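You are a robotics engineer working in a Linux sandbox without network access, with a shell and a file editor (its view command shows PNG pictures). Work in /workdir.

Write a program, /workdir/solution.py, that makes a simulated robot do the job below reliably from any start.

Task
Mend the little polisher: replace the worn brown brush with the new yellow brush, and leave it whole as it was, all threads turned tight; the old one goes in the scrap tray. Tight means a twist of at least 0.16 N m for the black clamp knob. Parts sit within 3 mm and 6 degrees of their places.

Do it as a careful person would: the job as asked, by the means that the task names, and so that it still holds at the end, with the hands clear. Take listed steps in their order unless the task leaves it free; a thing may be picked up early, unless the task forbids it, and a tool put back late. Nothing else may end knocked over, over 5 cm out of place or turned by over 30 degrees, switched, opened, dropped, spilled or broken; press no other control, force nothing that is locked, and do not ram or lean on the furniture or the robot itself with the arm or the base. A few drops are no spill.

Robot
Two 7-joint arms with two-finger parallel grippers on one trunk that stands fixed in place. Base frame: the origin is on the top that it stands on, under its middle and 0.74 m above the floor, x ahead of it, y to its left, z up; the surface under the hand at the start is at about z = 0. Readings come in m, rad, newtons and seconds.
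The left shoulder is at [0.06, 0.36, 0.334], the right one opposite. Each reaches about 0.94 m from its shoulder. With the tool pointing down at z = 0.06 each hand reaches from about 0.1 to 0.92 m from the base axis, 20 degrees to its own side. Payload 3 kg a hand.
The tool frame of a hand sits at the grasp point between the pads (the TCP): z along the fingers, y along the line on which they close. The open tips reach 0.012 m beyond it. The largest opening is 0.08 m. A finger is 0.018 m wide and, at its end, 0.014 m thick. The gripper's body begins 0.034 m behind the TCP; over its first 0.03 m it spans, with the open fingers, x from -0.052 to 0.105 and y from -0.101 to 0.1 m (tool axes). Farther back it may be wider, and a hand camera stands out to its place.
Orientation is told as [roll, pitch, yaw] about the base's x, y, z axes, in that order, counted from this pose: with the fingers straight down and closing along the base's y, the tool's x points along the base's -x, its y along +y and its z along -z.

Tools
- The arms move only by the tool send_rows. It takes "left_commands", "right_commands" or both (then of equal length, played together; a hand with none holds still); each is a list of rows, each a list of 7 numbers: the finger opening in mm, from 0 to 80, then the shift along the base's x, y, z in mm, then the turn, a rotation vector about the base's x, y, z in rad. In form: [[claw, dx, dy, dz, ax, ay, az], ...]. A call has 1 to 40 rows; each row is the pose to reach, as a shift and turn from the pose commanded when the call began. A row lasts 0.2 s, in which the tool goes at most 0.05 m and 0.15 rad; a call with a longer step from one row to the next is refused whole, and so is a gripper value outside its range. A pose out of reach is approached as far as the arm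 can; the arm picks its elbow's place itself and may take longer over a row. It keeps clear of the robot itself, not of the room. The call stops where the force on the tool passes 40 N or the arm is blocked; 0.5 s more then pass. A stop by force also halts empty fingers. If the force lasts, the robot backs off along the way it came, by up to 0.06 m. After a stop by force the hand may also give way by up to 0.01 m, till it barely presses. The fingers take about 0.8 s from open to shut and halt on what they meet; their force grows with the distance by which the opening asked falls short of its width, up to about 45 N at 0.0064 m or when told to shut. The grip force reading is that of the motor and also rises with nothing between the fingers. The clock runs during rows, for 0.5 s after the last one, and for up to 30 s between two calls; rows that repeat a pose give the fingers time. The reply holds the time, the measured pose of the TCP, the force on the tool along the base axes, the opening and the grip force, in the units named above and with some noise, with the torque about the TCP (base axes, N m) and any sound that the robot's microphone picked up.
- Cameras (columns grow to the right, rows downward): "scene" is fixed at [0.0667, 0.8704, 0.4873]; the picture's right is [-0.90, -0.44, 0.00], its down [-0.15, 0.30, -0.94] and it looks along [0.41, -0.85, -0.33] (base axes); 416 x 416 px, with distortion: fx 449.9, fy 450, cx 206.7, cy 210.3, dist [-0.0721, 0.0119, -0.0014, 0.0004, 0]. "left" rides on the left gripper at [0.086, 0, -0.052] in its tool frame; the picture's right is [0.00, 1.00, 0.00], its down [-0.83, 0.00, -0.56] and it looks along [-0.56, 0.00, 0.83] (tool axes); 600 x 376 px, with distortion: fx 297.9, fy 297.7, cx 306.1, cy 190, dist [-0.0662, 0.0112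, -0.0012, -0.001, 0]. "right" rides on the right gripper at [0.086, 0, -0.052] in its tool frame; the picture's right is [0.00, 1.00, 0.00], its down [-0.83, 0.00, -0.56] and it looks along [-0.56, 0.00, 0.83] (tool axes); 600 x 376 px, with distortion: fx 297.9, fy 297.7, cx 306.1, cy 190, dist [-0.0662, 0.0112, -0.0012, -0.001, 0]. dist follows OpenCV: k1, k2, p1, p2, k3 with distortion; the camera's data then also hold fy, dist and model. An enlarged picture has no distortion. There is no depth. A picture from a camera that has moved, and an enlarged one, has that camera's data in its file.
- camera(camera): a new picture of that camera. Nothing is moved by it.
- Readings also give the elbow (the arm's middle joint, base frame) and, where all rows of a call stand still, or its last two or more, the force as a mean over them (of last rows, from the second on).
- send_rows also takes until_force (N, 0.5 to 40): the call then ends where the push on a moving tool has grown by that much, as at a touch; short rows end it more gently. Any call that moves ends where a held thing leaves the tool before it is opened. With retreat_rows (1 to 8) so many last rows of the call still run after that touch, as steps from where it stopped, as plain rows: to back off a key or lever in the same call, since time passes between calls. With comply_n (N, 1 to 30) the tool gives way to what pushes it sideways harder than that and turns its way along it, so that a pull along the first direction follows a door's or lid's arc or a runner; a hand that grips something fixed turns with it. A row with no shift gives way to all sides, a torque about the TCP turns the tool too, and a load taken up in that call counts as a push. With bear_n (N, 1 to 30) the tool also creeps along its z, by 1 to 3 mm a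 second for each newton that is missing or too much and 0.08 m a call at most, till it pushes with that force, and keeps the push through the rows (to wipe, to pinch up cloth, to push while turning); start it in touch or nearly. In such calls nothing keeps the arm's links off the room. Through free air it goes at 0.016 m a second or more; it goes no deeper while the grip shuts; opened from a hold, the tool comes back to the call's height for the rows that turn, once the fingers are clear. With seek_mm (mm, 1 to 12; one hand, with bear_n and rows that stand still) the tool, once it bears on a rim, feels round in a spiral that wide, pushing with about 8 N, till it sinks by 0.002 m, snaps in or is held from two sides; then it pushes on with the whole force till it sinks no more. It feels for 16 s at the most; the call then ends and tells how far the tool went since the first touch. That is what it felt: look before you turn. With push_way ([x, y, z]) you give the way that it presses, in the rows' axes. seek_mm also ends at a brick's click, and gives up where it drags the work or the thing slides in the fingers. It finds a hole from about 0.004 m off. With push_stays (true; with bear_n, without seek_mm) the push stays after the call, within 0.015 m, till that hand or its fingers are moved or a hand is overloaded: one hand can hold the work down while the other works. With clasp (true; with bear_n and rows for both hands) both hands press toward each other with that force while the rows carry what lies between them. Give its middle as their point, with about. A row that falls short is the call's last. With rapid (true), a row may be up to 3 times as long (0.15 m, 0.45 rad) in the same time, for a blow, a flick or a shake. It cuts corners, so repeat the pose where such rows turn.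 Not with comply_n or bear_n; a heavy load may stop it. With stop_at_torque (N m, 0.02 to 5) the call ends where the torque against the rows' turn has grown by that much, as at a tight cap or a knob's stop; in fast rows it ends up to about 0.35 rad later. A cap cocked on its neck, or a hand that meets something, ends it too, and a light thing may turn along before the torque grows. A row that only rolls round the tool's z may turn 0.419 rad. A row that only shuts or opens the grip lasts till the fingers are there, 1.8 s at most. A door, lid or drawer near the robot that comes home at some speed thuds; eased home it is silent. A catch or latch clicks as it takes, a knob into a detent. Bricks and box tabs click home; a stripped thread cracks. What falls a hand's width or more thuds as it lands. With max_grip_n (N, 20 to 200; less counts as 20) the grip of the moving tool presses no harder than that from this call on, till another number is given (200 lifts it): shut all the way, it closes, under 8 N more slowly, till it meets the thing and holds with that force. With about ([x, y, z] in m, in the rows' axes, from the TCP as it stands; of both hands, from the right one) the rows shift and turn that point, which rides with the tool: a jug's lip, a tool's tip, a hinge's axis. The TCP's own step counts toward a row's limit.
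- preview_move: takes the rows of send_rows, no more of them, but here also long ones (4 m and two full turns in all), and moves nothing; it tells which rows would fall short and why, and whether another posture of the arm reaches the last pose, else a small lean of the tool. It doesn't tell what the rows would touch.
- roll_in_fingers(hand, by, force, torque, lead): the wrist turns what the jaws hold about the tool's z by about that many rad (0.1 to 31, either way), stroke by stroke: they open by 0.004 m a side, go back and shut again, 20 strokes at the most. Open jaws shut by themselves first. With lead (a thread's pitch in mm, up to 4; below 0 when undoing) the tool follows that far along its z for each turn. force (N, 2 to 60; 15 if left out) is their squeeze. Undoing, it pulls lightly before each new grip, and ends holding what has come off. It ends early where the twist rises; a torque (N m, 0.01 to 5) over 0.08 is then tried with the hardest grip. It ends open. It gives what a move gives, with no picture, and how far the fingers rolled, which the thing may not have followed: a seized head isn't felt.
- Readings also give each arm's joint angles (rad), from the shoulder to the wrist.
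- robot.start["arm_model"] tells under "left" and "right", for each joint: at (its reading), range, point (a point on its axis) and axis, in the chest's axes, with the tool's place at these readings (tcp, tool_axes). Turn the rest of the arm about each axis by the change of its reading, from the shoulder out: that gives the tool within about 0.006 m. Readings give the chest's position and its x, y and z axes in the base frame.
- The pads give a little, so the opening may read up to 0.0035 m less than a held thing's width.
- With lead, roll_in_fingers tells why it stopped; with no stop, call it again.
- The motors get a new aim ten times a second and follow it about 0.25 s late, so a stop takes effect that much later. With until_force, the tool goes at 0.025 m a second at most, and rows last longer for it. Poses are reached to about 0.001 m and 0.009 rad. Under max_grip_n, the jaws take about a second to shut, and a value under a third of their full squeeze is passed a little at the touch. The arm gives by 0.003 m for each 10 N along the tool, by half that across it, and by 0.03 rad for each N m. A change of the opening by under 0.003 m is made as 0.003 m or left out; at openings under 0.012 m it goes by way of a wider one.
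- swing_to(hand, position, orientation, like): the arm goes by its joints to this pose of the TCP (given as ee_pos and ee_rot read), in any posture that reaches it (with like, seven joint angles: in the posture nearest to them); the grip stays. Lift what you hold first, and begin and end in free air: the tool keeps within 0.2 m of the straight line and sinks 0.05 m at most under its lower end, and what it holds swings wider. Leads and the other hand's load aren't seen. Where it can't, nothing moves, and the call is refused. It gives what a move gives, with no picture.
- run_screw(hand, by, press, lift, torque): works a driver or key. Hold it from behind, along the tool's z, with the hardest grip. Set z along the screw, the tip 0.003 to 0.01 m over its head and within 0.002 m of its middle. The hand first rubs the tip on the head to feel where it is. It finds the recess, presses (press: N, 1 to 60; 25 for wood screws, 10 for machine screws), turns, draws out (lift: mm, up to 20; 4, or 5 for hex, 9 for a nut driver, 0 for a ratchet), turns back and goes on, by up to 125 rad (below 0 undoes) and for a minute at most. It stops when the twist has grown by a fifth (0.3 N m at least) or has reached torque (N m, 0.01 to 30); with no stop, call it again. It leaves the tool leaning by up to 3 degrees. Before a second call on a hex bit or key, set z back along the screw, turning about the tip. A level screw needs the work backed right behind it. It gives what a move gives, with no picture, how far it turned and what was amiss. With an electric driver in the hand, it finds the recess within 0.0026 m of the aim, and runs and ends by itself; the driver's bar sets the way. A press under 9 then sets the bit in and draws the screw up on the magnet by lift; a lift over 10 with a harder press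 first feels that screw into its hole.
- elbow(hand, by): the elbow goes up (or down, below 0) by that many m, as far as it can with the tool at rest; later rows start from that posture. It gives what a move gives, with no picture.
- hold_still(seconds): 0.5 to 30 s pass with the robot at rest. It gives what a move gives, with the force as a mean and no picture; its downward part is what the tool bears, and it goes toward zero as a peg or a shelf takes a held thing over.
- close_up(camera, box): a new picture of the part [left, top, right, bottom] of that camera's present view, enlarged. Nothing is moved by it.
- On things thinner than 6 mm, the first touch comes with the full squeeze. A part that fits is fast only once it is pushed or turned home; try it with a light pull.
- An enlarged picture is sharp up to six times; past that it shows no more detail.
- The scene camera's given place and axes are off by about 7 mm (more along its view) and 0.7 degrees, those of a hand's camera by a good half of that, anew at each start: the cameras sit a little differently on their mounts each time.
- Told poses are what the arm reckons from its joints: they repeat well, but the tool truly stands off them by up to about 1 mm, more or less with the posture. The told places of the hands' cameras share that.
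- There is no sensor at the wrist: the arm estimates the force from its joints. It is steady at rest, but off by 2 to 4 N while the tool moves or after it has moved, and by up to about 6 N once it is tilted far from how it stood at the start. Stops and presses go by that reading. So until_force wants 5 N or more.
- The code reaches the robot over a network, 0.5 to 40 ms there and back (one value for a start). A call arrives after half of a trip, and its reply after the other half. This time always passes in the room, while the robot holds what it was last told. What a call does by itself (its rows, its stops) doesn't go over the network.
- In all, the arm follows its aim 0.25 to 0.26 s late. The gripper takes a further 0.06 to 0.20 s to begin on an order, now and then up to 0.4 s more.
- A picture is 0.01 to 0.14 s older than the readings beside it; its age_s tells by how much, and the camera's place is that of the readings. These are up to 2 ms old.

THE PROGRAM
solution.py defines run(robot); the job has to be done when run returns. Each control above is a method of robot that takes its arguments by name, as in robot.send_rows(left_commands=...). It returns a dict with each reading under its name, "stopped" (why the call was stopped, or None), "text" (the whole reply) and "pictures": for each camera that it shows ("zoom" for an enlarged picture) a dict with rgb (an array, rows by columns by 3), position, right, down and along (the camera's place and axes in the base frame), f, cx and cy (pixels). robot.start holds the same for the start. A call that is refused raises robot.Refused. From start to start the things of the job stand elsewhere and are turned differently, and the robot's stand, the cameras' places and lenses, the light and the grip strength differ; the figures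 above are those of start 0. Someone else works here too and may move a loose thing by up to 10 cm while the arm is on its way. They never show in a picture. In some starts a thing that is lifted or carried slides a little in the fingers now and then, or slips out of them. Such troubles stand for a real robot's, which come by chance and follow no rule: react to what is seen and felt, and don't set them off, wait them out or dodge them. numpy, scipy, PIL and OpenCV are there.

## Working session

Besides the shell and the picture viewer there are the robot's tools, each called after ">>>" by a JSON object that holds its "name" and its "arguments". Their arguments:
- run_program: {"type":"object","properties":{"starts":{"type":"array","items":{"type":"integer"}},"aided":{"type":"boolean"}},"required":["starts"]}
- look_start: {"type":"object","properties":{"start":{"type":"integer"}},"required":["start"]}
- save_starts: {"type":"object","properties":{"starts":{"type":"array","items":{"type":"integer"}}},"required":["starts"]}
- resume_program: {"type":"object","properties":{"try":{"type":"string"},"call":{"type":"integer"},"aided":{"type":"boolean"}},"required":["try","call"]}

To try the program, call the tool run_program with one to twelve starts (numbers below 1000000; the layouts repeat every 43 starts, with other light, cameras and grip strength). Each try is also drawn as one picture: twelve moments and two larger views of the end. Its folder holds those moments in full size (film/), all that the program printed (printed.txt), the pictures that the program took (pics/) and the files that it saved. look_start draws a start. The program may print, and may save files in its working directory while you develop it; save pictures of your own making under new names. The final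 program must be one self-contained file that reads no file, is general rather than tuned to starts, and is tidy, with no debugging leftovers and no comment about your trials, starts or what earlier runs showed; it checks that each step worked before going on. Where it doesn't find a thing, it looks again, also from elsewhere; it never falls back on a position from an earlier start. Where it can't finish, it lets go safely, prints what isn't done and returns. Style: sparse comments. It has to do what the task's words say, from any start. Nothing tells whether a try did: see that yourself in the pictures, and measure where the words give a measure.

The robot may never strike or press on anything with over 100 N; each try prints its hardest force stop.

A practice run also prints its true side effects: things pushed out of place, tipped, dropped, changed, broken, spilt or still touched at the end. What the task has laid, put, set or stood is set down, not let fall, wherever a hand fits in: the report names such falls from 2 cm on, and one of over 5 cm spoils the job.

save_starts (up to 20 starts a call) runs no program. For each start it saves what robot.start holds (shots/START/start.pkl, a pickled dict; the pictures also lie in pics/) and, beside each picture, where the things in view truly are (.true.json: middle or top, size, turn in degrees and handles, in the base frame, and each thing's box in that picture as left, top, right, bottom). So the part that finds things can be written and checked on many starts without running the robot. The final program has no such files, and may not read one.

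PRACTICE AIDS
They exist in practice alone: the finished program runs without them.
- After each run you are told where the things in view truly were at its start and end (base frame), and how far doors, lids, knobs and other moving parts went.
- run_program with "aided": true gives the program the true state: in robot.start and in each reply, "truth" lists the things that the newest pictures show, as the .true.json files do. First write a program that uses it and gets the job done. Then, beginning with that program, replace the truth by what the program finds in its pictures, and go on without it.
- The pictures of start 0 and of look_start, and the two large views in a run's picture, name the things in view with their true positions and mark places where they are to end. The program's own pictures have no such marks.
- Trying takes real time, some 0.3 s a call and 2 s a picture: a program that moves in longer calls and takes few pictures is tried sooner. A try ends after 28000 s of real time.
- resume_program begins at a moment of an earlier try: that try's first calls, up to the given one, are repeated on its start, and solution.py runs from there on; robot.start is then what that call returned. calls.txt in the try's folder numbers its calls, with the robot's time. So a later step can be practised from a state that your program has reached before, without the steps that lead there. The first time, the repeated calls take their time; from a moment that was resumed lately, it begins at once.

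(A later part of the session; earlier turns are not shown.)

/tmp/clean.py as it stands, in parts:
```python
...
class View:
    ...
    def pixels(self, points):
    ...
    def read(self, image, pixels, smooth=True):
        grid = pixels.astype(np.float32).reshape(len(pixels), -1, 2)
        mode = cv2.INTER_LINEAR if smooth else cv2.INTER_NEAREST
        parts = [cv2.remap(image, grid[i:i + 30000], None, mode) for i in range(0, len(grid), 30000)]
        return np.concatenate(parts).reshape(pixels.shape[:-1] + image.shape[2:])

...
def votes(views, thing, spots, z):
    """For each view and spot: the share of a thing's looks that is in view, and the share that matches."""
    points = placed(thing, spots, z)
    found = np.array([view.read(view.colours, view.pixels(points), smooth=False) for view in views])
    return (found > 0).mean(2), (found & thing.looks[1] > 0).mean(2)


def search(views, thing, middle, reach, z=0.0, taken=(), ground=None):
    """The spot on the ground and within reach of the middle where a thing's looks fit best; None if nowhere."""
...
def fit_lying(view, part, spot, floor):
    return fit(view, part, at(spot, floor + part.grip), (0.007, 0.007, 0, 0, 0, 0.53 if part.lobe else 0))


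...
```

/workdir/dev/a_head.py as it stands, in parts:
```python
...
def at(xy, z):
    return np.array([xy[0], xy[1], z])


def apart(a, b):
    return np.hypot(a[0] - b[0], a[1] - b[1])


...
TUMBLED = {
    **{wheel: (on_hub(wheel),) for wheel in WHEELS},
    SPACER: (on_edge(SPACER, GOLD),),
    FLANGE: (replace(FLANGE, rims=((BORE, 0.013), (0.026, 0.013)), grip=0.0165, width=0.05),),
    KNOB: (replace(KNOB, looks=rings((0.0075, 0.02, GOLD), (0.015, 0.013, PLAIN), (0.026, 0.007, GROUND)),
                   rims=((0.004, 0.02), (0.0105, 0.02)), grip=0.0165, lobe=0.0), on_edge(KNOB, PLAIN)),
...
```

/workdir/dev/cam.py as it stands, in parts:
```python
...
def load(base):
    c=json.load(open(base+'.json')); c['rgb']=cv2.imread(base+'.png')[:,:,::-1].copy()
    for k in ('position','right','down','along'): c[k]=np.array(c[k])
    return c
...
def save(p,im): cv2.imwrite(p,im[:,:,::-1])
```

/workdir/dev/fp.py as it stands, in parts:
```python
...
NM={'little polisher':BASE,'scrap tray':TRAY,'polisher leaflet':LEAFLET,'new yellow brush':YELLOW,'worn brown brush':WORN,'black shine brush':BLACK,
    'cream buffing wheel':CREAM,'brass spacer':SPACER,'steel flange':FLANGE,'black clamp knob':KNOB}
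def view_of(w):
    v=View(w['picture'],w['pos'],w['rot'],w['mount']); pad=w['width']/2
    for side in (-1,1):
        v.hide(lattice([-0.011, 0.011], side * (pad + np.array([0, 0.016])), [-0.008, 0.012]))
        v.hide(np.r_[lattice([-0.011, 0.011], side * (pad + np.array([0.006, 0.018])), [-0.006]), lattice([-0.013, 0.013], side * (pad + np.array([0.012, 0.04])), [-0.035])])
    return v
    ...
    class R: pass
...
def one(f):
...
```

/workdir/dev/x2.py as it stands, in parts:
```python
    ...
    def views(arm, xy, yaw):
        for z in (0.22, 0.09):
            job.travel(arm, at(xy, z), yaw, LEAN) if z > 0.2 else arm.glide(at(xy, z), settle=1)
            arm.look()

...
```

```bash
cd /workdir; cat dev/d_arm.py; cat dev/fp.py; cat dev/helpers.py; cat dev/restore.py; cat dev/build.sh
```

```text
class Arm:
    """One arm with its gripper and camera; aim and aim_rot are the pose last commanded."""

    def __init__(self, robot, name, state):
        self.robot, self.name, self.state = robot, name, state
        self.chain = Chain(state['arm_model'][name], np.array(state['chest position']))
        self.side = np.sign(self.chain.shoulder[1])
        self.rest_yaw = 1.3 * self.side
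        self.rest_point = at(self.chain.shoulder, 0.42) + 0.24 * heading(self.rest_yaw)
        self.opening = min(80.0, 1000 * self.width)
        self.held = None
        self.lie = None  # how the held part lay when it was taken
        self.level = 0.0  # the lean at which the held part is level
        self.resting = False
        self.calibrated = False
        self.blocked = []
        self.knocks = 0
        self.aim, self.aim_rot = self.pos, self.rot
        camera = robot.start['pictures'][name]
        axes = np.array([camera['right'], camera['down'], camera['along']]).T
        self.mount = np.r_[(camera['position'] - self.pos) @ self.rot, Rot.from_matrix(self.rot.T @ axes).as_rotvec()]

    def reading(self, key):
        return np.array(self.state[f'{self.name}_{key}'], float)

    @property
    def pos(self):
        return self.reading('ee_pos')

    @property
    def rot(self):
        return Rot.from_euler('xyz', self.reading('ee_rot')).as_matrix() @ TOOL_DOWN

    @property
    def width(self):
        return float(self.reading('width'))

    @property
    def yaw(self):
        return np.arctan2(-self.aim_rot[0, 1], self.aim_rot[1, 1])

    @property
    def lean(self):
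        return np.arctan2(-self.aim_rot[:, 2] @ heading(self.yaw), -self.aim_rot[2, 2])

    def call(self, tool, **options):
        try:
            reply = getattr(self.robot, tool)(**options)
        except self.robot.Refused as refusal:
            return {'stopped': f'refused: {refusal}'}
        self.state.update(reply)
        self.knocks += 'passed its limit' in (reply.get('stopped') or '')
        return reply

    def bearing(self, point):
        return np.arctan2(point[1] - self.chain.shoulder[1], point[0] - self.chain.shoulder[0])

    def check_hold(self, stopped):
        if self.held and ('left the tool' in (stopped or '') or self.width < self.opening / 1000 + 0.003):
            self.held = None
            raise Slip(self)

    def follow(self, points, rots, settle=0, **options):
        """Go through these poses; returns why the move was stopped, if it was."""
        self.resting = False
        for first in range(0, len(points), 22):
            p, R = points[first:first + 22], rots[first:first + 22]
            rows = np.c_[np.full(len(p), self.opening), 1000 * (p - self.aim),
                         Rot.from_matrix(R @ self.aim_rot.T).as_rotvec()].tolist()
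            rows += rows[-1:] * settle * (first + 22 >= len(points))
            stopped = self.call('send_rows', **{f'{self.name}_commands': rows}, **options)['stopped']
            self.aim, self.aim_rot = p[-1], R[-1]
            if stopped and 'as much as was asked' in stopped:
                self.aim = at(self.aim, self.pos[2])
            elif stopped or np.linalg.norm(self.pos - self.aim) > 0.006 or turn_between(self.aim_rot, self.rot) > 0.04:
                self.aim, self.aim_rot = self.pos, self.rot
                stopped = stopped or 'fell short'
            self.check_hold(stopped)
            if stopped:
                return stopped
        return None

    def glide(self, point, rot=None, step=0.03, swivel=0.12, **options):
        turn = np.zeros(3) if rot is None else Rot.from_matrix(rot @ self.aim_rot.T).as_rotvec()
        count = int(max(np.linalg.norm(point - self.aim) / step, np.linalg.norm(turn) / swivel)) + 1
        shares = np.linspace(0, 1, count + 1)[1:, None]
        return self.follow(self.aim + shares * (point - self.aim),
                           Rot.from_rotvec(shares * turn).as_matrix() @ self.aim_rot, **options)

    def move(self, point, rot=None, **options):
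        """Glide to a pose that has to be reached."""
        if self.glide(point, rot, **options):
            self.baulk(point, self.yaw)

    def feel(self, z, force, step=0.006):
        """Go straight up or down to this height; returns whether a touch stopped the hand before."""
        stopped = self.glide(at(self.aim, z), step=step, until_force=force)
        if stopped == 'fell short':
            self.baulk(self.aim, self.yaw)
        return bool(stopped)

    def touch(self, z):
        """Go down gently, to this height at most; returns the height that is reached."""
        # Noise in the force can stop the hand in free air, so a stop is tried once more.
        if self.feel(z, 6, step=0.002):
            self.feel(z, 6, step=0.002)
        return self.pos[2]

    def descend(self, z, step=0.006):
        """Go down with open fingers; returns False, with the hand eased off, if they land on something."""
        if self.feel(z, 8, step) and self.pos[2] > z + 0.002:
            self.glide(self.pos + 0.002 * UP)
            return False
        return True

    def baulk(self, point, yaw):
        """Give up a way to a place and start over from the resting posture."""
        self.blocked.append((point, yaw))
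        self.rest()
        raise Again

    def vault(self, point, yaw, lean):
        """Go high over everything to a pose; returns why that failed, if it did."""
        if self.glide(at(self.aim, max(self.aim[2], HIGH))) and self.aim[2] > TRAVEL - 0.01:
            self.glide(at(self.aim - 0.08 * heading(self.bearing(self.aim)), HIGH))
        self.raise_elbow()
        over = at(point, max(point[2], HIGH))
        stopped = self.swing(over, stance(yaw, lean))
        if stopped:
            self.unwind()
            stopped = self.swing(over, stance(yaw, lean)) and self.follow(*self.route(over, yaw, lean, HIGH))
        return stopped or self.glide(point, settle=1)

    def rest(self):
        if not self.resting and all(self.vault(self.rest_point, self.rest_yaw, LEAN) for _ in range(3)):
            raise Trouble(f"the {self.name} arm can't get out of the way")
        self.resting = True

    def fingers(self, opening):
        if abs(opening - self.opening) > 1:
            self.opening = opening
            self.follow(self.aim[None], self.aim_rot[None], settle=1)

    def grasp(self, part, lie=None):
        """Take hold of a part; opens again and returns False if nothing of its width is there."""
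        lie = lie or part
        # Short of shut, so that emptied fingers don't close on the spindle.
        self.fingers(1000 * (lie.width - lie.leeway) - 9)
        if not -lie.leeway - 0.004 <= self.width - lie.width <= 0.004:
            self.release(1000 * lie.width + 25)
            return False
        self.held, self.lie, self.level = part, lie, self.lean
        return True

    def pinch_rim(self, wheel, lie):
        """Take the wheel just ahead of the open fingers by its rim, at another place whenever it is squeezed out."""
        for turn in (0.31, -0.31) * 3:
            self.glide(self.aim + 0.014 * heading(self.yaw), step=0.003, settle=1, until_force=12)
            if self.grasp(wheel, lie):
                return True
            centre, yaw = self.aim + 0.04 * heading(self.yaw), self.yaw + turn
            self.move(centre - STANDOFF * heading(yaw), stance(yaw), step=0.006)
        return False

    def release(self, opening=55):
        self.held = None
        self.fingers(min(opening, 80))

    def swing(self, point, rot):
        """Go by the joints, in free air, to the posture with the elbow up."""
        posture = self.chain.inverse(point[None], rot[None])[0][0]
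        stopped = self.call('swing_to', hand=self.name, position=point.tolist(), like=posture.tolist(),
                            orientation=Rot.from_matrix(rot @ TOOL_DOWN).as_euler('xyz').tolist())['stopped']
        self.resting = False
        self.aim, self.aim_rot = (self.pos, self.rot) if stopped else (point, rot)
        self.check_hold(stopped)
        return stopped

    def unwind(self):
        """Turn a twisted upper arm back where it stands upright, so that the hand keeps still meanwhile."""
        if abs(self.reading('joint angles')[2]) > 1:
            points = self.aim + span(0.15, 0.01)[:, None] * heading(self.bearing(self.aim))
            postures = self.chain.inverse(points, np.tile(self.aim_rot, (len(points), 1, 1)))[0]
            self.glide(points[np.abs(postures[:, 1]).argmin()])
            self.check_hold(self.call('elbow', hand=self.name, by=0.2)['stopped'])
            self.swing(self.aim, self.aim_rot)

    def raise_elbow(self):
        """Bring the elbow back up, where the plans expect it, if it has sunk."""
        posture = self.chain.inverse(self.aim[None], self.aim_rot[None])[0]
        sunk = self.chain.forward(posture)[2][0, 3, 2] - self.reading('elbow')[2]
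        if sunk > 0.05:
            self.check_hold(self.call('elbow', hand=self.name, by=float(sunk))['stopped'])

    def spin(self, centre, angle):
        """Turn the knob anticlockwise by about this angle, following its thread; returns whether it was there."""
        way, middle, height, turned = np.sign(angle), self.yaw, self.aim[2], 0.0
        for _ in range(30):
            self.release(50)
            self.glide(at(centre, height + PITCH * turned / (2 * np.pi)))
            self.glide(self.aim, stance(middle - 1.4 * way), swivel=0.4, settle=1)
            if not self.grasp(KNOB):
                return False
            begin = wrap(self.yaw - middle)
            stroke = way * min(1.4 - way * begin, abs(angle - turned))
            stopped = self.glide(self.aim + PITCH * stroke / (2 * np.pi) * UP, stance(middle + begin + stroke),
                                 swivel=0.4, settle=1, **({} if way > 0 else {'stop_at_torque': 0.3}))
            turned += wrap(self.yaw - middle) - begin
            if abs(angle - turned) < 0.5 or stopped not in (None, 'fell short'):
                break
        self.release(50)
        self.glide(self.aim, stance(middle - 0.6 * way), swivel=0.4, settle=1)
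        return True

    def roll(self, by, **options):
        lead = np.sign(by) * 1000 * PITCH
        reply = self.call('roll_in_fingers', hand=self.name, by=by, force=25, lead=lead, **options)
        self.aim, self.aim_rot, self.opening = self.pos, self.rot, 1000 * self.width
        return reply['stopped'] or '', abs(reply.get('fingers rolled', 0))

    def slide_on(self, seat):
        """Push the held part down the spindle; returns whether it has got to its seat."""
        for _ in range(4):
            if not self.feel(seat + 0.005, 8):
                self.touch(seat - 0.004)
            if self.pos[2] < seat + 0.002:
                break
            self.glide(self.pos + at(self.pos - self.aim, 0) / 2)
        # The part may hang a little low in the fingers.
        return -0.003 < self.pos[2] - seat < 0.0095

    def dab(self, xy):
        """Touch down with the held knob at this place; returns the height of the touch."""
        self.move(at(self.aim, self.pos[2] + 0.006), step=0.004)
        self.move(at(xy, self.aim[2]), settle=1)
        return self.touch(KNOB_ON_TIP + KNOB.grip - 0.004)

    def catch_tip(self):
        """Dab the held knob round in a spiral till it sinks on to the spindle's tip; returns whether it has."""
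        middle = self.aim - 0.0005 * heading(self.yaw)
        # Well off the middle it can only land on top, which tells how low it hangs in the fingers.
        on_top = min(self.dab(middle + side * heading(self.yaw + np.pi / 2)) for side in (-0.005, 0.005))
        for k in range(19):
            sunk = on_top - self.dab(middle + 0.0006 * np.sqrt(k) * heading(2.4 * k))
            if sunk > 0.002:
                return sunk < 0.006
        return False

    def route(self, point, yaw, lean, height):
        """Poses that lead up, round the arm's own base at this height or above, and down."""
        start, end = (np.array([apart(p, self.chain.shoulder), self.bearing(p), wrap(y - self.bearing(p)), tip, p[2]])
                      for p, y, tip in ((self.aim, self.yaw, self.lean), (point, yaw, lean)))
        # The wrist may be wound by more than half a turn.
        wound = -self.chain.mirror * self.reading('joint angles')[6]
        start[2] = wound + wrap(start[2] - wound)
        keys = [start, np.r_[start[:4], max(start[4], height)], np.r_[end[:4], max(end[4], height)], end]
        legs = [end[None]]
        for a, b in zip(keys[-2::-1], keys[:0:-1]):
            out, round_, turn, tip, rise = b - a
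            length = np.linalg.norm([out, max(a[0], b[0]) * round_, rise])
            rows = max(length / 0.028, np.hypot(round_ + turn, tip) / 0.08)
            shares = np.linspace(0, np.pi, int(np.ceil(rows - 1e-6)), endpoint=False)
            legs.insert(0, a + (1 - np.cos(shares))[:, None] / 2 * (b - a))
        out, bearing, turn, tip, z = np.concatenate(legs).T
        points = at(self.chain.shoulder, 0) + out[:, None] * heading(bearing) + z[:, None] * UP
        return points, stance(bearing + turn, tip)

    def merit(self, points, rots, solids):
        """For each pose: 1 or more if it is well clear of the joints' limits and the solids, below 0 if not."""
        postures, slack = self.chain.inverse(points, rots)
        centres, radii = self.chain.balls(postures)
        room = (distance(solids, centres) - radii).min(1)
        if self.held:
            rim = points[:, None] + circle(self.held.radius, 0.01 - self.held.grip, 8)
            room = np.minimum(room, distance(solids, rim).min(1))
        return np.minimum(slack / 0.4, room / 0.03)

    def look(self, mask=True):
        view = View(self.call('camera', camera=self.name)['pictures'][self.name], self.pos, self.rot, self.mount)
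        for side in (-1, 1) if mask else ():
            pad = self.width / 2
            view.hide(lattice([-0.011, 0.011], side * (pad + np.array([0, 0.016])), [-0.008, 0.012]))
            view.hide(np.r_[lattice([-0.011, 0.011], side * (pad + np.array([0.006, 0.018])), [-0.006]),
                            lattice([-0.013, 0.013], side * (pad + np.array([0.012, 0.04])), [-0.035])])
        return view

    def look_past(self):
        """A view of the room, without what the hand holds."""
        view = self.look()
        if self.held:
            radius, grip = self.held.radius + 0.003, self.held.grip
            view.hide(np.r_[circle(radius, 0.02 - grip, 24), circle(radius, -grip, 24)] @ stance(0, self.level))
        return view

    def in_fingers(self):
        """How far the held part lies off the TCP toward the wrist; None if it has tipped in the fingers."""
        view = self.look()
        axes = view.rot @ stance(0, self.level).T
        level, share = fit(view, self.held, view.pos, (0.005, 0.001, 0, 0, 0, 0), axes, held=True)
        loose, better = fit(view, self.held, view.pos, (0.006, 0.001, 0.007, 0, 0.3, 0), axes, held=True)
        if better > max(share + 0.15, 0.5) and abs(loose[4]) > 0.08:
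            return None
        return level[0] if share > 0.33 else 0.0


"""Offline: wide searches for small fallen parts in stored views; lists true and false matches."""
import pickle,glob,collections,sys,json,multiprocessing as mp
import numpy as np
from PIL import Image
exec(open('/tmp/clean.py').read())
NM={'little polisher':BASE,'scrap tray':TRAY,'polisher leaflet':LEAFLET,'new yellow brush':YELLOW,'worn brown brush':WORN,'black shine brush':BLACK,
    'cream buffing wheel':CREAM,'brass spacer':SPACER,'steel flange':FLANGE,'black clamp knob':KNOB}
def view_of(w):
    v=View(w['picture'],w['pos'],w['rot'],w['mount']); pad=w['width']/2
    for side in (-1,1):
        v.hide(lattice([-0.011, 0.011], side * (pad + np.array([0, 0.016])), [-0.008, 0.012]))
        v.hide(np.r_[lattice([-0.011, 0.011], side * (pad + np.array([0.006, 0.018])), [-0.006]), lattice([-0.013, 0.013], side * (pad + np.array([0.012, 0.04])), [-0.035])])
    return v
def job_of(V):
    class R: pass
    r=R(); r.start=pickle.load(open('/workdir/shots/0/start.pkl','rb')); job=Job(r)
    job.map_table([view_of(w) for w in V if w['no'] in (2,4,5,6)]); return job
def set_state(job,T):
    job.spots,job.floors,job.stack={}, {}, []
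    for n,t in T.items():
        if n not in NM: continue
        th=NM[n]; c=t.get('centre',t.get('top')); a=np.radians(t['yaw'])
        if th is LEAFLET: a+=np.pi/2; job.spots[th]=np.r_[(at(c,0)-0.0965*heading(a))[:2],a]
        elif not isinstance(th,Part): job.spots[th]=np.array([c[0],c[1],a])
        elif c[2]<0.05: job.spots[th]=np.array([c[0],c[1],0]); job.floors[th]=0.0
    job.stack=[YELLOW]
def one(f):
    V=pickle.load(open(f,'rb')); out=[]
    if len([w for w in V if w['no'] in (2,4,5,6) and w['n']<30])<4: return out
    job=job_of(V); rng=np.random.default_rng(1)
    for w in V:
        if w['held'] or w['no']<7 or w['pos'][2]<0.2 or (w['pos'][2]<0.36 and rng.random()>SHARE): continue
        v=view_of(w)
        for part in PARTS:
            set_state(job,w['truth'])
            if not all(k in job.spots for k in (BASE,TRAY)): continue
            t=w['truth'].get([k for k in NM if NM[k] is part][0]); c=np.array(t['centre']) if t else np.array([9,9,9])
            job.spots.pop(part,None); job.floors.pop(part,None)
            out+=probe(job,v,w,part,c,f)
    return out
def probe(job,v,w,part,c,f):
    out=[]
    for k,(lie,floor,taken) in enumerate(job.lies(part,True)):
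        spot=search([v],lie,w['pos'],(0.35,0.35),floor,taken)
        if spot is None or floor==BASE_TOP: continue
        pts,bits=lie.looks; world=at(spot,floor)+Rot.from_euler('z',spot[2]).apply(pts); px=v.pixels(world); ok=v.shows(px)
        col=v.read(v.rgb,px[None])[0]; ring=(bits==1<<GROUND)|(bits==1<<TABLE)
        a,b=np.median(col[~ring&ok],0),np.median(col[ring&ok],0)
        share=fit_lying(v,lie,spot,floor)[1] if lie.rims else -1
        u=v.pixels(at(spot,0.01)).astype(int)+40
        out.append(dict(f=f.split('/')[1],no=w['no'],part=part.name,k=k,true=apart(spot,c)<0.015 and c[2]<0.05,spot=spot,a=a,b=b,share=share,h=v.eye[2],
                        crop=np.pad(w['picture']['rgb'],((40,40),(40,40),(0,0)))[u[1]-40:u[1]+40,u[0]-40:u[0]+40]))
    return out
SHARE,PARTS=0.15,(KNOB,SPACER,FLANGE)
if __name__=='__main__':
    fs=sorted(glob.glob(sys.argv[1]))
    with mp.Pool(2) as P: R=sum(P.map(one,fs,1),[])
    pickle.dump(R,open('/tmp/fp.pkl','wb')); print(collections.Counter((r['part'],r['k'],r['true']) for r in R))


_FORCE = {'lean': False, 'skew': None}
_appr, _rt = Job.approach, Job.reach_tumbled


def _rt2(self, arm, part, lie):
    def appr(s, arm, xy, heights, lean, but=None, yaws=None, standoff=0.0):
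        if _FORCE['lean'] and lean < 0.1:
            return -1, 0
        if _FORCE['skew'] is not None and yaws is not None:
            yaws = yaws + _FORCE['skew']
        return _appr(s, arm, xy, heights, lean, but, yaws, standoff)
    Job.approach = appr
    try:
        return _rt(self, arm, part, lie)
    finally:
        Job.approach = _appr
        _FORCE.update(lean=max(0, _FORCE['lean'] - 1), skew=None)


Job.reach_tumbled = _rt2


def fetch(job, part, lean):
    arm = job.arms[0]
    job.activate(arm)
    for _ in range(4):
        with suppress(Again):
            job.pick_up(arm, part, lean)
            return arm


def on_its_edge(job, part, xy, z=0.052):
    arm = fetch(job, part, 0.0)
    m, yaw = job.approach(arm, xy, (z, TRAVEL), 1.4)
    job.travel(arm, at(xy, z), yaw, 1.4)
    arm.release()
    arm.glide(at(xy, TRAVEL))
    job.travel(arm, at(xy, TRAVEL), job.approach(arm, xy, (TRAVEL,), LEAN)[1], LEAN)
    job.locate(arm, part, xy)
    tell(part.name)


def flipped(job, part, xy):
    arm = fetch(job, part, 0.0)
    lie = TUMBLED[part][0]
    arm.held, arm.lie = lie, part
    job.hand_over(arm)
    taker = job.other(arm)
    taker.held, taker.lie = part, lie
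    job.activate(taker)
    job.set_down(taker, xy, 0.0, job.approach(taker, xy, (0.02, TRAVEL), 0.0)[1])
    tell(part.name)


def on_plate(job, part, u, v):
    arm = fetch(job, part, part.lean)
    x, y, a = job.spots[BASE]
    xy = at((x, y), 0) + u * heading(a) + v * heading(a + np.pi / 2)
    job.set_down(arm, xy, BASE_TOP, job.approach(arm, xy, (BASE_TOP + part.grip, 0.12, TRAVEL), part.lean)[1])
    tell(part.name)


def right_it(job, part, **force):
    _FORCE.update(force)
    for arm in job.arms:
        arm.blocked.clear()
    job.decoys = []
    for k in range(7):
        with suppress(Again):
            arm, lean, _ = job.choose(part, BASE)
            ok = job.pick_up(arm, part, lean)
            job.park(next(a for a in job.arms if a.held))
            if ok:
                break
            tell(part.name)
    print('  rounds', k, force)
    tell(part.name)




def restore(robot, start, run_name, stack, spots, resting):
    import pickle
    first = pickle.load(open(f'/workdir/shots/{start}/start.pkl', 'rb'))
    V = pickle.load(open(f'/workdir/runs/{run_name}/views.pkl', 'rb'))
    now = dict(robot.start)
    robot.start = dict(first)
    job = Job(robot)
    job.arms[0].state.update({k: v for k, v in now.items() if k != 'arm_model'})
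    for arm in job.arms:
        arm.mount = [w for w in V if w['arm'] == arm.name][-1]['mount']
        arm.calibrated, arm.resting = True, arm.name in resting
        arm.aim, arm.aim_rot, arm.opening = arm.pos, arm.rot, 1000 * arm.width
    job.stack = stack
    for thing, spot in spots.items():
        job.spots[thing] = np.array(spot, float)
        if isinstance(thing, Part):
            job.floors[thing] = TRAY_FLOOR if thing is WORN else 0.0
    vs = [View(w['picture'], w['pos'], w['rot'], w['mount']) for w in V if w['no'] in (2, 4, 5, 6)]
    job.map_table(vs)
    return job


def tell(name):
    t = _TRUTH[_NAMES[name]]
    print(name, t['centre'], 'tilt', t['tilt'], 'yaw', t['yaw'])
    return np.array(t['centre']), np.radians(t['yaw'])
#!/bin/bash
cd /workdir
cat dev/a_head.py dev/b_kin.py dev/c_see.py dev/d_arm.py dev/e_job.py $@ > solution.py
python3 -c "import ast;ast.parse(open('/workdir/solution.py').read())"
```

```bash
cd /workdir; sed -n 1,70p runs/070_start21537/log.txt | cut -c1-260; ls runs/070_start21537 runs/070_start21537/pics | head -60; cat dev/debug.py
```

```text
 233.2 #0   recover(knob,left,[ 0.2716,-0.1311, 0.2202])
 234.1 #2    find(knob,(view1),[ 0.2716,-0.1311, 0.2202],(0.1300,0.1300)) -> False cpu 0.1
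 234.1 #2    hunt(left,knob,[ 0.2716,-0.1311, 0.2202])
 234.1 #2     travel(left,[ 0.3716,-0.1311, 0.38  ],-3.4055,0.6000)
 243.5 #5      fit(view2,knob,[ 0.2431,-0.1513, 0.054 ],(0.0070,0.0070,0,0,0,0.5300)) -> ([-0.0046, 0.0031, 0.    , 0.    , 0.    , 0.1662],0.2899) cpu 0.1
 243.5 #5      fit(view2,knob,[ 0.1696,-0.1798, 0.054 ],(0.0070,0.0070,0,0,0,0.5300)) -> ([ 0.0077,-0.0055, 0.    , 0.    , 0.    , 0.2934],0.4103) cpu 0.1
 243.5 #5     find(knob,(view2),[ 0.3716,-0.1311, 0.38  ],(0.3500,0.3500)) -> True spot=[0.1967,0.0101,0.9691] err_mm=[-5.3 -2.9] cpu 1.3
 243.5 #5    hunt -> True
 243.5 #5   bring(knob,None)
 243.5 #5    choose(knob,None) -> (left,0.0000,None) cpu 0.1
 243.5 #5    pick_up(left,knob,0.0000)
 243.5 #5     travel(left,[0.1967,0.0101,0.22  ],-0.2986,0.0000)
 254.4 #8     find(knob,(view3),[0.1967,0.0101,0.9691],(0.1300,0.1300)) -> True spot=[0.2   ,0.0121,0.9977] err_mm=[-2.  -0.9] cpu 0.1
 256.4 #10     fit(view4,knob,[0.2   ,0.0121,0.018 ],(0.0070,0.0070,0,0,0,0.5300)) -> ([ 0.0053,-0.0011, 0.    , 0.    , 0.    ,-0.1764],0.3857) cpu 0.1
 256.4 #10     fit(view4,knob,[0.2   ,0.0121,0.014 ],(0.0070,0.0070,0,0,0,0.5300)) -> ([ 0.0023,-0.0056, 0.    , 0.    , 0.    ,-0.3427],0.2714) cpu 0.1
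 256.4 #10     fit(view4,knob,[0.2   ,0.0121,0.0205],(0.0070,0.0070,0,0,0,0)) -> ([0.0058,0.0073,0.    ,0.    ,0.    ,0.    ],0.2708) cpu 0.1
 256.4 #10     fit(view4,knob,[0.2   ,0.0121,0.0165],(0.0070,0.0070,0,0,0,0)) -> ([0.0071,0.0071,0.    ,0.    ,0.    ,0.    ],0.2708) cpu 0.0
 256.4 #10    measure_part(view4,knob) -> knob spot=[ 0.1914, 0.0162,-0.5085] err_mm=[-10.6   3.2] cpu 0.3
 256.4 #10    reach_tumbled(left,knob,knob)
 258.3 #11     travel(left,[0.1914,0.0162,0.064 ],-0.5085,0.0000)
 266.0 #14    grasp(left,knob,knob) -> True cpu 0.0
 267.3 #15   pick_up -> False
 267.3 #15   park(left)
 267.3 #15    parking(left,knob) -> ([0.325,0.05 ,0.   ],0.9000) cpu 1.0
 267.3 #15    set_down(left,[0.325,0.05 ,0.   ],0.0000,0.9000)
 267.3 #15     travel(left,[0.325,0.05 ,0.06 ],0.9000,0.7854)
 279.2 #19        [send_rows left pos=[0.3254,0.0498,0.0284] F=[ 3.1,-1.8, 0.6] w=0.0197 stop=stopped in row 3 (left hand): the force on the tool changed by as much]
 280.2 #20        [send_rows left pos=[0.3255,0.0498,0.0284] F=[ 0.9,-1.1, 1. ] w=0.0197 stop=stopped in row 2 (left hand): the force on the tool changed by as much]
 280.2 #20     touch(left,0.0150) -> 0.0284 cpu 0.0
 284.6 #24     find(knob,(view5),[0.325,0.05 ,0.   ],(0.1300,0.1300)) -> True spot=[ 0.3289, 0.0621,-0.755 ] err_mm=[ 2.9 -1.9] cpu 0.1
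 284.6 #24    set_down -> True
 284.6 #24  choose(knob,polisher) -> (left,0.0000,polisher) cpu 0.1
 284.6 #24  pick_up(left,knob,0.0000)
 284.6 #24   travel(left,[0.3289,0.0621,0.22  ],-0.8364,0.0000)
 291.1 #27   find(knob,(view6),[ 0.3289, 0.0621,-0.755 ],(0.1300,0.1300)) -> True spot=[ 0.3272, 0.0585,-0.7835] err_mm=[ 1.2 -5.5] cpu 0.1
 293.3 #29    fit(view7,knob,[0.3272,0.0585,0.014 ],(0.0070,0.0070,0,0,0,0.5300)) -> ([ 0.0031,-0.0019, 0.    , 0.    , 0.    ,-0.0554],0.3380) cpu 0.1
 293.3 #29    fit(view7,knob,[0.3272,0.0585,0.0165],(0.0070,0.0070,0,0,0,0)) -> ([-0.0046, 0.0075, 0.    , 0.    , 0.    , 0.    ],0.3021) cpu 0.0
 293.3 #29   measure_part(view7,knob) -> knob spot=[0.337 ,0.0529,0.    ] err_mm=[ 11.  -11.1] cpu 0.1
 299.0 #33   grasp(left,knob,knob) -> False cpu 0.0
 299.9 #34  !! pick_up raised Again  line 1277
 299.9 #34  choose(knob,polisher) -> (left,0.0000,polisher) cpu 0.1
 299.9 #34  pick_up(left,knob,0.0000)
 301.1 #35   travel(left,[0.337 ,0.0529,0.22  ],-0.8369,0.0000)
 303.9 #37   find(knob,(view8),[0.337 ,0.0529,0.    ],(0.1300,0.1300)) -> True spot=[ 0.3374, 0.0716,-0.7079] err_mm=[ 3.4 -3.4] cpu 0.1
 303.9 #37  !! pick_up raised Again  line 1257
 303.9 #37  choose(knob,polisher) -> (left,0.0000,polisher) cpu 0.1
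 303.9 #37  pick_up(left,knob,0.0000)
 303.9 #37   travel(left,[0.3374,0.0716,0.22  ],-0.8049,0.0000)
 305.4 #39   find(knob,(view9),[ 0.3374, 0.0716,-0.7079],(0.1300,0.1300)) -> True spot=[ 0.3377, 0.0709,-0.7488] err_mm=[ 3.7 -4.1] cpu 0.2
 307.7 #41    fit(view10,knob,[0.3377,0.0709,0.014 ],(0.0070,0.0070,0,0,0,0.5300)) -> ([ 0.0007,-0.0021, 0.    , 0.    , 0.    ,-0.3885],0.2838) cpu 0.1
 307.7 #41    fit(view10,knob,[0.3377,0.0709,0.0165],(0.0070,0.0070,0,0,0,0)) -> ([-0.0048,-0.0075, 0.    , 0.    , 0.    , 0.    ],0.2604) cpu 0.1
 307.7 #41   measure_part(view10,knob) -> knob spot=[0.3447,0.0625,0.    ] err_mm=[ 10.7 -12.5] cpu 0.2
 313.3 #45   grasp(left,knob,knob) -> False cpu 0.0
 314.2 #46  !! pick_up raised Again  line 1277
 314.2 #46  choose(knob,polisher) -> (left,0.0000,polisher) cpu 0.1
 314.2 #46  pick_up(left,knob,0.0000)
 315.5 #47   travel(left,[0.3447,0.0625,0.22  ],-0.8076,0.0000)
 318.3 #49   find(knob,(view11),[0.3447,0.0625,0.    ],(0.1300,0.1300)) -> True spot=[ 0.3391, 0.074 ,-0.6674] err_mm=[ 4.1 -3. ] cpu 0.1
 320.6 #51    fit(view12,knob,[0.3391,0.074 ,0.014 ],(0.0070,0.0070,0,0,0,0.5300)) -> ([ 0.0008,-0.0044, 0.    , 0.    , 0.    ,-0.4557],0.3243) cpu 0.2
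 320.6 #51    fit(view12,knob,[0.3391,0.074 ,0.0165],(0.0070,0.0070,0,0,0,0)) -> ([-0.0067, 0.007 , 0.    , 0.    , 0.    , 0.    ],0.2917) cpu 0.0
 320.6 #51   measure_part(view12,knob) -> knob spot=[0.346,0.066,0.   ] err_mm=[ 11. -11.] cpu 0.2
 326.1 #55   grasp(left,knob,knob) -> False cpu 0.0
 327.1 #56  !! pick_up raised Again  line 1277
 327.1 #56  choose(knob,polisher) -> (left,0.0000,polisher) cpu 0.1
 327.1 #56  pick_up(left,knob,0.0000)
 328.3 #57   travel(left,[0.346,0.066,0.22 ],-0.7993,0.0000)
 331.2 #59   find(knob,(view13),[0.346,0.066,0.   ],(0.1300,0.1300)) -> True spot=[ 0.3403, 0.0773,-0.6274] err_mm=[ 4.3 -3.7] cpu 0.1
 333.6 #61    fit(view14,knob,[0.3403,0.0773,0.014 ],(0.0070,0.0070,0,0,0,0.5300)) -> ([ 0.    ,-0.0038, 0.    , 0.    , 0.    ,-0.3269],0.3836) cpu 0.1
 333.6 #61    fit(view14,knob,[0.3403,0.0773,0.0165],(0.0070,0.0070,0,0,0,0)) -> ([-0.0054, 0.0062, 0.    , 0.    , 0.    , 0.    ],0.2917) cpu 0.0
 333.6 #61   measure_part(view14,knob) -> knob spot=[0.3471,0.0698,0.    ] err_mm=[ 11.1 -11.2] cpu 0.2
runs/070_start21537:
calls.txt
film
film.png
log.txt
pics
printed.txt
q.txt
solution.py
views.pkl

runs/070_start21537/pics:
172_left.json
172_left.png
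176_left.json
176_left.png
180_left.json
180_left.png
182_left.json
182_left.png
197_left.json
197_left.png
201_left.json
201_left.png
203_left.json
203_left.png
211_left.json
211_left.png
214_left.json
214_left.png
216_left.json
216_left.png
224_left.json
224_left.png
226_left.json
226_left.png
235_left.json
235_left.png
237_left.json
237_left.png
246_left.json
246_left.png
248_left.json
248_left.png
257_left.json
257_left.png
259_left.json
259_left.png
267_left.json
267_left.png
269_left.json
269_left.png
278_left.json
278_left.png
280_left.json
280_left.png
290_left.json
290_left.png
292_left.json
292_left.png


# ---- dev wrapper ----
import time as _time, traceback as _tb, functools as _ft
_LOG = []
_TRUTH = {}
_STATE = {'depth': 0, 'job': None, 'n': 0, 'pic': 0}
_NAMES = {'polisher': 'little polisher', 'scrap tray': 'scrap tray', 'leaflet': 'polisher leaflet', 'worn brush': 'worn brown brush',
          'yellow brush': 'new yellow brush', 'black brush': 'black shine brush', 'buffing wheel': 'cream buffing wheel',
          'spacer': 'brass spacer', 'flange': 'steel flange', 'knob': 'black clamp knob'}


def _fmt(v):
    if isinstance(v, (Thing, Arm)):
        return v.name
    if isinstance(v, View):
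        return f'view{getattr(v, "no", "")}'
    if isinstance(v, np.ndarray):
        return np.array2string(v, precision=4, suppress_small=True, separator=',', max_line_width=200) if v.size < 9 else f'arr{v.shape}'
    if isinstance(v, (float, np.floating)):
        return f'{v:.4f}'
    if isinstance(v, (tuple, list)):
        return '(' + ','.join(_fmt(x) for x in v[:8]) + ')'
    return str(v)


def _log(text):
    job = _STATE['job']
    t = job.arms[0].state['time_s'] if job else 0
    with open('log.txt', 'a') as f:
        f.write(f'{t:6.1f} #{_STATE["n"]:<3d} ' + ' ' * _STATE['depth'] + text + '\n')


def _err(job, thing):
    tr = _TRUTH.get(_NAMES.get(thing.name))
    if tr is None or thing not in job.spots:
        return ''
    c = tr.get('centre', tr.get('top'))
    return f' spot={_fmt(job.spots[thing])} err_mm={np.round(1000 * (job.spots[thing][:2] - np.array(c[:2])), 1)}'


def _wrap(owner, name, quiet=False):
    fn = getattr(owner, name) if owner else globals()[name]

    @_ft.wraps(fn)
    def inner(*a, **k):
        shown = a[1:] if owner is Job else a
        head = f'{name}(' + ','.join(_fmt(x) for x in shown) + ')'
        if not quiet:
            _log(head)
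        _STATE['depth'] += 1
        t0 = _time.process_time()
        try:
            out = fn(*a, **k)
        except BaseException as e:
            _STATE['depth'] -= 1
            _log(f'!! {name} raised {type(e).__name__} {e} line {_tb.extract_tb(e.__traceback__)[-1].lineno}')
            raise
        _STATE['depth'] -= 1
        extra = ''
        if name == 'find':
            extra = _err(a[0], a[1])
        if name in ('measure_spindle', 'calibrate'):
            extra = _err(a[0], BASE)
        if name == 'measure_part':
            extra = _err(a[0], a[2])
        if quiet or out is not None or extra:
            _log(f'{head if quiet else name} -> {_fmt(out)}{extra}' + (f' cpu {_time.process_time() - t0:.1f}' if quiet else ''))
        return out
    if owner:
        setattr(owner, name, inner)
    else:
        globals()[name] = inner


for _n in ('survey hunt travel calibrate lookout reach_spindle lift take_off pick_up set_down park scrap put_on tighten recover bring withdraw hand_over straddle reach_tumbled').split():
    _wrap(Job, _n)
for _n in 'find parking choose measure_spindle measure_part'.split():
    _wrap(Job, _n, True)
for _n in 'vault baulk in_fingers grasp roll spin catch_tip slide_on dab touch pinch_rim'.split():
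    _wrap(Arm, _n, True)
for _n in 'fit mount_by_pads mount_by_part'.split():
    _wrap(None, _n, True)

_follow = Arm.follow


def _follow2(self, points, rots, settle=0, **options):
    out = _follow(self, points, rots, settle, **options)
    if out == 'fell short':
        _log(f'  [fell short {self.name} at {_fmt(self.pos)} yaw {self.yaw:.2f} wanted {_fmt(points[-1])} rot {turn_between(self.rot, rots[-1]):.2f} q {_fmt(self.reading("joint angles"))}]')
    return out


Arm.follow = _follow2
_call, _look, _init = Arm.call, Arm.look, Job.__init__
_VIEWS = []


def _call2(self, tool, **options):
    _STATE['n'] += 1
    reply = _call(self, tool, **options)
    for tr in reply.get('truth') or []:
        _TRUTH[tr['name']] = tr
    if tool != 'camera' and 'time_s' in reply:
        _q = self.chain.inverse(self.pos[None], self.rot[None])[0]
        _e = self.chain.forward(_q)[2][0, 3]
        with open('q.txt', 'a') as f:
            f.write(f"{reply['time_s']:.1f} #{_STATE['n']} {tool[:5]} {self.name} {np.round(self.pos, 2)} yaw {np.arctan2(-self.rot[0, 1], self.rot[1, 1]):.2f} q {np.round(self.reading('joint angles'), 2)} elbow {np.round(self.reading('elbow'), 2)} plan {np.round(_e, 2)} off {np.linalg.norm(self.reading('elbow') - _e):.2f}\n")
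    if reply.get('stopped'):
        _log(f'  [{tool} {self.name} pos={_fmt(self.pos)} F={_fmt(self.reading("wrist_force"))} w={self.width:.4f} stop={(reply.get("stopped") or "")[:70]}]')
    for key in reply:
        if 'sound' in key or 'heard' in key:
            _log(f'  [sound {reply[key]}]')
    return reply


def _look2(self, mask=True):
    view = _look(self, mask)
    _STATE['pic'] += 1
    if np.linalg.norm(self.pos - self.aim) > 0.001 or turn_between(self.rot, self.aim_rot) > 0.012:
        _log(f'  [off aim {_fmt(1000 * (self.pos - self.aim))} {turn_between(self.rot, self.aim_rot):.3f}]')
    view.no = _STATE['pic']
    _VIEWS.append(dict(no=view.no, n=_STATE['n'], arm=self.name, picture={k: v for k, v in view.picture.items()}, pos=view.pos, rot=view.rot,
                       mount=self.mount.copy(), width=self.width, held=self.held.name if self.held else None,
                       truth={k: dict(v) for k, v in _TRUTH.items()}))
    return view


def _init2(self, robot):
    _init(self, robot)
    _STATE['job'] = self
    for tr in robot.start.get('truth') or []:
        _TRUTH[tr['name']] = tr


Arm.call, Arm.look, Job.__init__ = _call2, _look2, _init2
_run = run


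def run(robot):
    import pickle
    try:
        _run(robot)
    except BaseException:
        _log(_tb.format_exc())
        print(_tb.format_exc()[-600:])
    finally:
        pickle.dump(_VIEWS, open('views.pkl', 'wb'))
        print('calls', _STATE['n'], 'pics', _STATE['pic'], 'time', _STATE['job'].arms[0].state['time_s'], 'cpu', round(_time.process_time()))
```

```bash
cd /workdir; cat dev/picv.py | head -30; cat > /tmp/v.py <<'EOF'
exec(open('/workdir/dev/fp.py').read().split("def one(")[0])
V=pickle.load(open('/workdir/runs/070_start21537/views.pkl','rb'))
tiles=[]
for w in V:
    if w['no'] in (3,4,5,6,7,10,12,14):
        v=view_of(w); t=w['truth']['black clamp knob']; c=np.array(t['centre'])
        u=v.pixels(c).astype(int)
        im=np.pad(w['picture']['rgb'],((90,90),(90,90),(0,0)))[u[1]:u[1]+180,u[0]:u[0]+180]
        tiles.append(cv2.resize(im,(360,360),interpolation=cv2.INTER_CUBIC)); print(w['no'],t['centre'],t['tilt'],t['yaw'],w['pos'])
Image.fromarray(np.vstack([np.hstack(tiles[:4]),np.hstack(tiles[4:])])).save('/tmp/m.png')
EOF
python3 /tmp/v.py
```

```text
import json,glob,os
def pic_view(f, widths=(0.055,)):
    j=json.load(open(f[:-4]+'.json')); j['rgb']=np.array(Image.open(f).convert('RGB'))
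    axes=np.array([j['right'],j['down'],j['along']]).T
    cam=np.array([[0,1,0],[-0.829,0,-0.559],[-0.559,0,0.829]]).T
    rot=Rot.from_matrix(axes@cam.T).as_matrix(); pos=np.array(j['position'])-rot@[0.086,0,-0.052]
    v=View(j,pos,rot,np.r_[0.086,0,-0.052,Rot.from_matrix(cam).as_rotvec()])
    for pad in np.array(widths)/2:
      for side in (-1,1):
        v.hide(lattice([-0.013, 0.013], side * (pad + np.array([-0.003, 0.019])), [-0.008, 0.014]))
        v.hide(np.r_[lattice([-0.011, 0.011], side * (pad + np.array([0.006, 0.018])), [-0.006]), lattice([-0.013, 0.013], side * (pad + np.array([0.012, 0.04])), [-0.035])])
    return v
3 [0.202, 0.013, 0.023] 90 159.0 [0.1972 0.0102 0.2196]
4 [0.202, 0.013, 0.023] 90 159.0 [0.2002 0.0125 0.0777]
5 [0.326, 0.064, 0.02] 90 51.0 [0.3252 0.0504 0.2195]
6 [0.326, 0.064, 0.02] 90 51.0 [0.3292 0.0623 0.2199]
7 [0.326, 0.064, 0.02] 90 51.0 [0.3275 0.0588 0.0737]
10 [0.334, 0.075, 0.019] 90 52.0 [0.338  0.0711 0.0737]
12 [0.335, 0.077, 0.019] 90 55.0 [0.3396 0.0741 0.0738]
14 [0.336, 0.081, 0.019] 90 60.0 [0.34   0.0773 0.0743]
```

View /tmp/m.png

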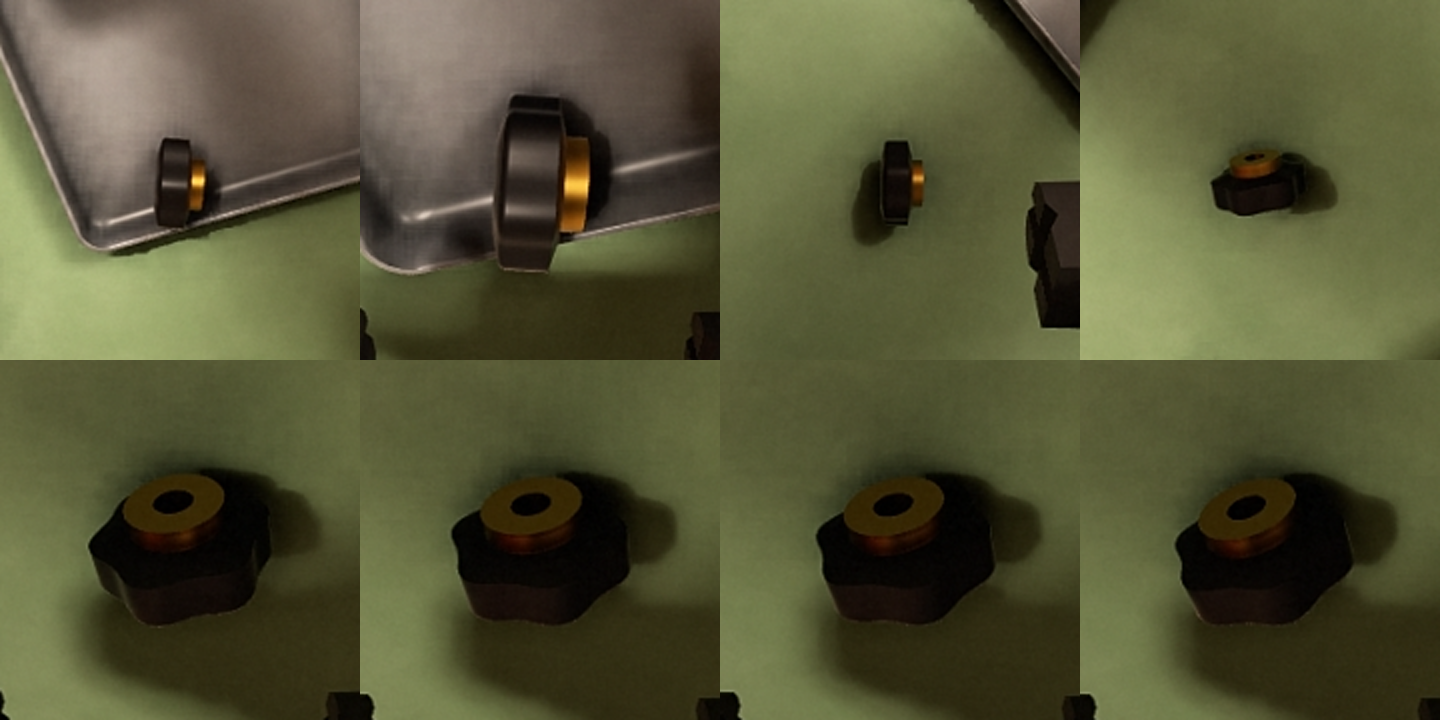

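```bash
cd /workdir; cat > /tmp/v.py <<'EOF'
exec(open('/workdir/dev/fp.py').read().split("def one(")[0])
def one(f):
    out=[]
    try: V=pickle.load(open(f,'rb'))
    except Exception: return out
    for w in V:
        if w['held'] or not 0.06<w['pos'][2]<0.09: continue
        for name in ('black clamp knob','brass spacer'):
            t=w['truth'].get(name)
            if not t or 'centre' not in t: continue
            c=np.array(t['centre']); part=NM[name]
            if apart(c,w['pos'])>0.02 or c[2]>0.03: continue
            v=view_of(w); spot=at(w['pos'],0)
            r=dict(f=f.split('/')[1],no=w['no'],part=part.name,tilt=t['tilt'],z=c[2],rims=[],looks=[])
            for lie in (part,*TUMBLED[part]):
                if lie.rims: r['rims'].append(round(fit_lying(v,lie,spot,0.0)[1],2))
                s=search([v],replace(lie,least=0.5),spot,(0.015,0.015),0.0)
                if s is None: r['looks'].append(None)
                else:
                    seen,right=np.ravel(votes([v],lie,s[None],0.0)); r['looks'].append((round(right/seen,2),round(1000*apart(s,c),1)))
            out.append(r)
    return out
fs=sorted(glob.glob('runs/0[4-7]*/views.pkl'))
print(len(fs))
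with mp.Pool(2) as P: R=sum(P.map(one,fs,1),[])
pickle.dump(R,open('/tmp/R.pkl','wb'))
for p in ('knob','spacer'):
    U=[r for r in R if r['part']==p and r['tilt']<20]
    print(p,'upright',len(U),'rim share pct',np.percentile([r['rims'][0] for r in U],[0,2,10,50]))
    print('   edge look pct',np.percentile([r['looks'][-1][0] if r['looks'][-1] else 0 for r in U],[0,50,90,100]),'own',np.percentile([r['looks'][0][0] if r['looks'][0] else 0 for r in U],[0,2,10,50]))
    for r in R:
        if r['part']==p and (r['tilt']>=20 or r['rims'][0]<0.5): print(r['f'],r['no'],r['tilt'],r['z'],[float(x) for x in r['rims']],[l and (float(l[0]),float(l[1])) for l in r['looks']])
EOF
timeout 500 python3 /tmp/v.py
```

```text
33
knob upright 48 rim share pct [0.36   0.4916 0.531  0.675 ]
   edge look pct [0.91 1.   1.   1.  ] own [0.92   0.9388 0.994  1.    ]
056_start17214 88 180 0.01 [0.37, 0.51] [(0.75, 3.2), (0.85, 2.3), (0.97, 6.8)]
058_start17214 73 0 0.01 [0.36, 0.53] [(0.92, 4.7), (0.75, 3.7), (0.97, 7.2)]
059_start17214 32 180 0.01 [0.4, 0.55] [(0.9, 1.8), (0.73, 3.1), (0.97, 8.2)]
059_start17214 44 180 0.01 [0.41, 0.53] [(0.69, 7.0), (0.92, 1.9), (0.91, 8.8)]
059_start17214 53 180 0.01 [0.34, 0.53] [(0.81, 7.8), (0.9, 1.0), (0.91, 9.3)]
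070_start21537 4 90 0.023 [0.28, 0.29] [(0.67, 14.3), None, (0.62, 14.6)]
070_start21537 7 90 0.02 [0.34, 0.28] [(0.88, 15.4), (0.58, 13.7), (0.91, 6.8)]
070_start21537 10 90 0.019 [0.29, 0.3] [(0.96, 16.5), (0.6, 14.9), (0.94, 8.2)]
070_start21537 12 90 0.019 [0.32, 0.28] [(0.98, 16.8), (0.58, 16.0), (0.91, 6.4)]
070_start21537 14 90 0.019 [0.33, 0.29] [(0.94, 16.0), (0.58, 17.2), (1.0, 8.8)]
070_start21537 16 90 0.019 [0.32, 0.29] [(0.96, 15.5), (0.6, 16.8), (0.97, 8.6)]
070_start21537 18 90 0.019 [0.26, 0.31] [(0.94, 15.8), (0.54, 16.5), (1.0, 8.4)]
070_start21537 20 90 0.019 [0.29, 0.3] [(0.96, 15.9), (0.58, 16.1), (0.91, 8.2)]
070_start21537 22 90 0.019 [0.33, 0.34] [(0.94, 15.3), (0.6, 16.4), (0.94, 7.3)]
070_start21537 24 90 0.019 [0.34, 0.3] [(0.96, 15.7), (0.58, 12.3), (0.91, 7.3)]
070_start21537 26 90 0.019 [0.37, 0.28] [(0.98, 17.0), (0.6, 16.5), (0.94, 8.2)]
spacer upright 48 rim share pct [0.52   0.6328 0.66   0.805 ]
   edge look pct [0.88 0.94 0.97 1.  ] own [0.9    0.9564 1.     1.    ]
041_start8606 48 180 0.006 [0.29] [(1.0, 0.3), (0.94, 5.8)]
041_start8606 52 180 0.006 [0.91] [(1.0, 0.8), (0.94, 5.4)]
056_start17206 44 90 0.014 [0.25] [(0.62, 4.1), (0.97, 2.1)]
056_start17206 46 90 0.014 [0.2] [(0.69, 4.4), (1.0, 1.7)]
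056_start17209 39 90 0.014 [0.4] [(0.71, 2.5), (1.0, 2.6)]
056_start17209 42 180 0.006 [0.83] [(1.0, 0.5), (0.91, 5.4)]
056_start17209 47 90 0.014 [0.22] [(0.58, 2.2), (0.94, 1.2)]
056_start17209 50 135 0.014 [0.85] [(1.0, 14.0), (0.94, 10.8)]
058_start17214 5 90 0.014 [0.28] [(0.71, 3.5), (1.0, 1.5)]
058_start17214 8 90 0.014 [0.24] [(0.69, 7.0), (1.0, 1.7)]
058_start17214 17 90 0.014 [0.29] [(0.62, 1.6), (1.0, 1.2)]
058_start17214 20 90 0.014 [0.27] [(0.69, 4.9), (1.0, 0.9)]
058_start17214 29 180 0.006 [0.8] [(1.0, 0.3), (0.94, 5.1)]
058_start17214 32 180 0.006 [0.79] [(1.0, 0.3), (0.91, 4.4)]
058_start17214 38 180 0.006 [0.9] [(1.0, 0.5), (0.94, 5.6)]
059_start17214 62 90 0.014 [0.23] [(0.62, 5.0), (0.97, 2.9)]
059_start17214 65 90 0.014 [0.24] [(0.71, 2.9), (1.0, 3.4)]
059_start17214 68 180 0.006 [0.9] [(1.0, 0.7), (0.94, 6.5)]
066_start17209 44 180 0.006 [0.84] [(0.96, 0.2), (0.91, 5.2)]
066_start17209 47 180 0.006 [0.8] [(1.0, 0.5), (0.91, 6.7)]
066_start17225 43 180 0.006 [0.86] [(0.67, 3.6), (0.75, 8.8)]
066_start17225 46 180 0.006 [0.93] [(1.0, 0.5), (0.91, 6.7)]
```

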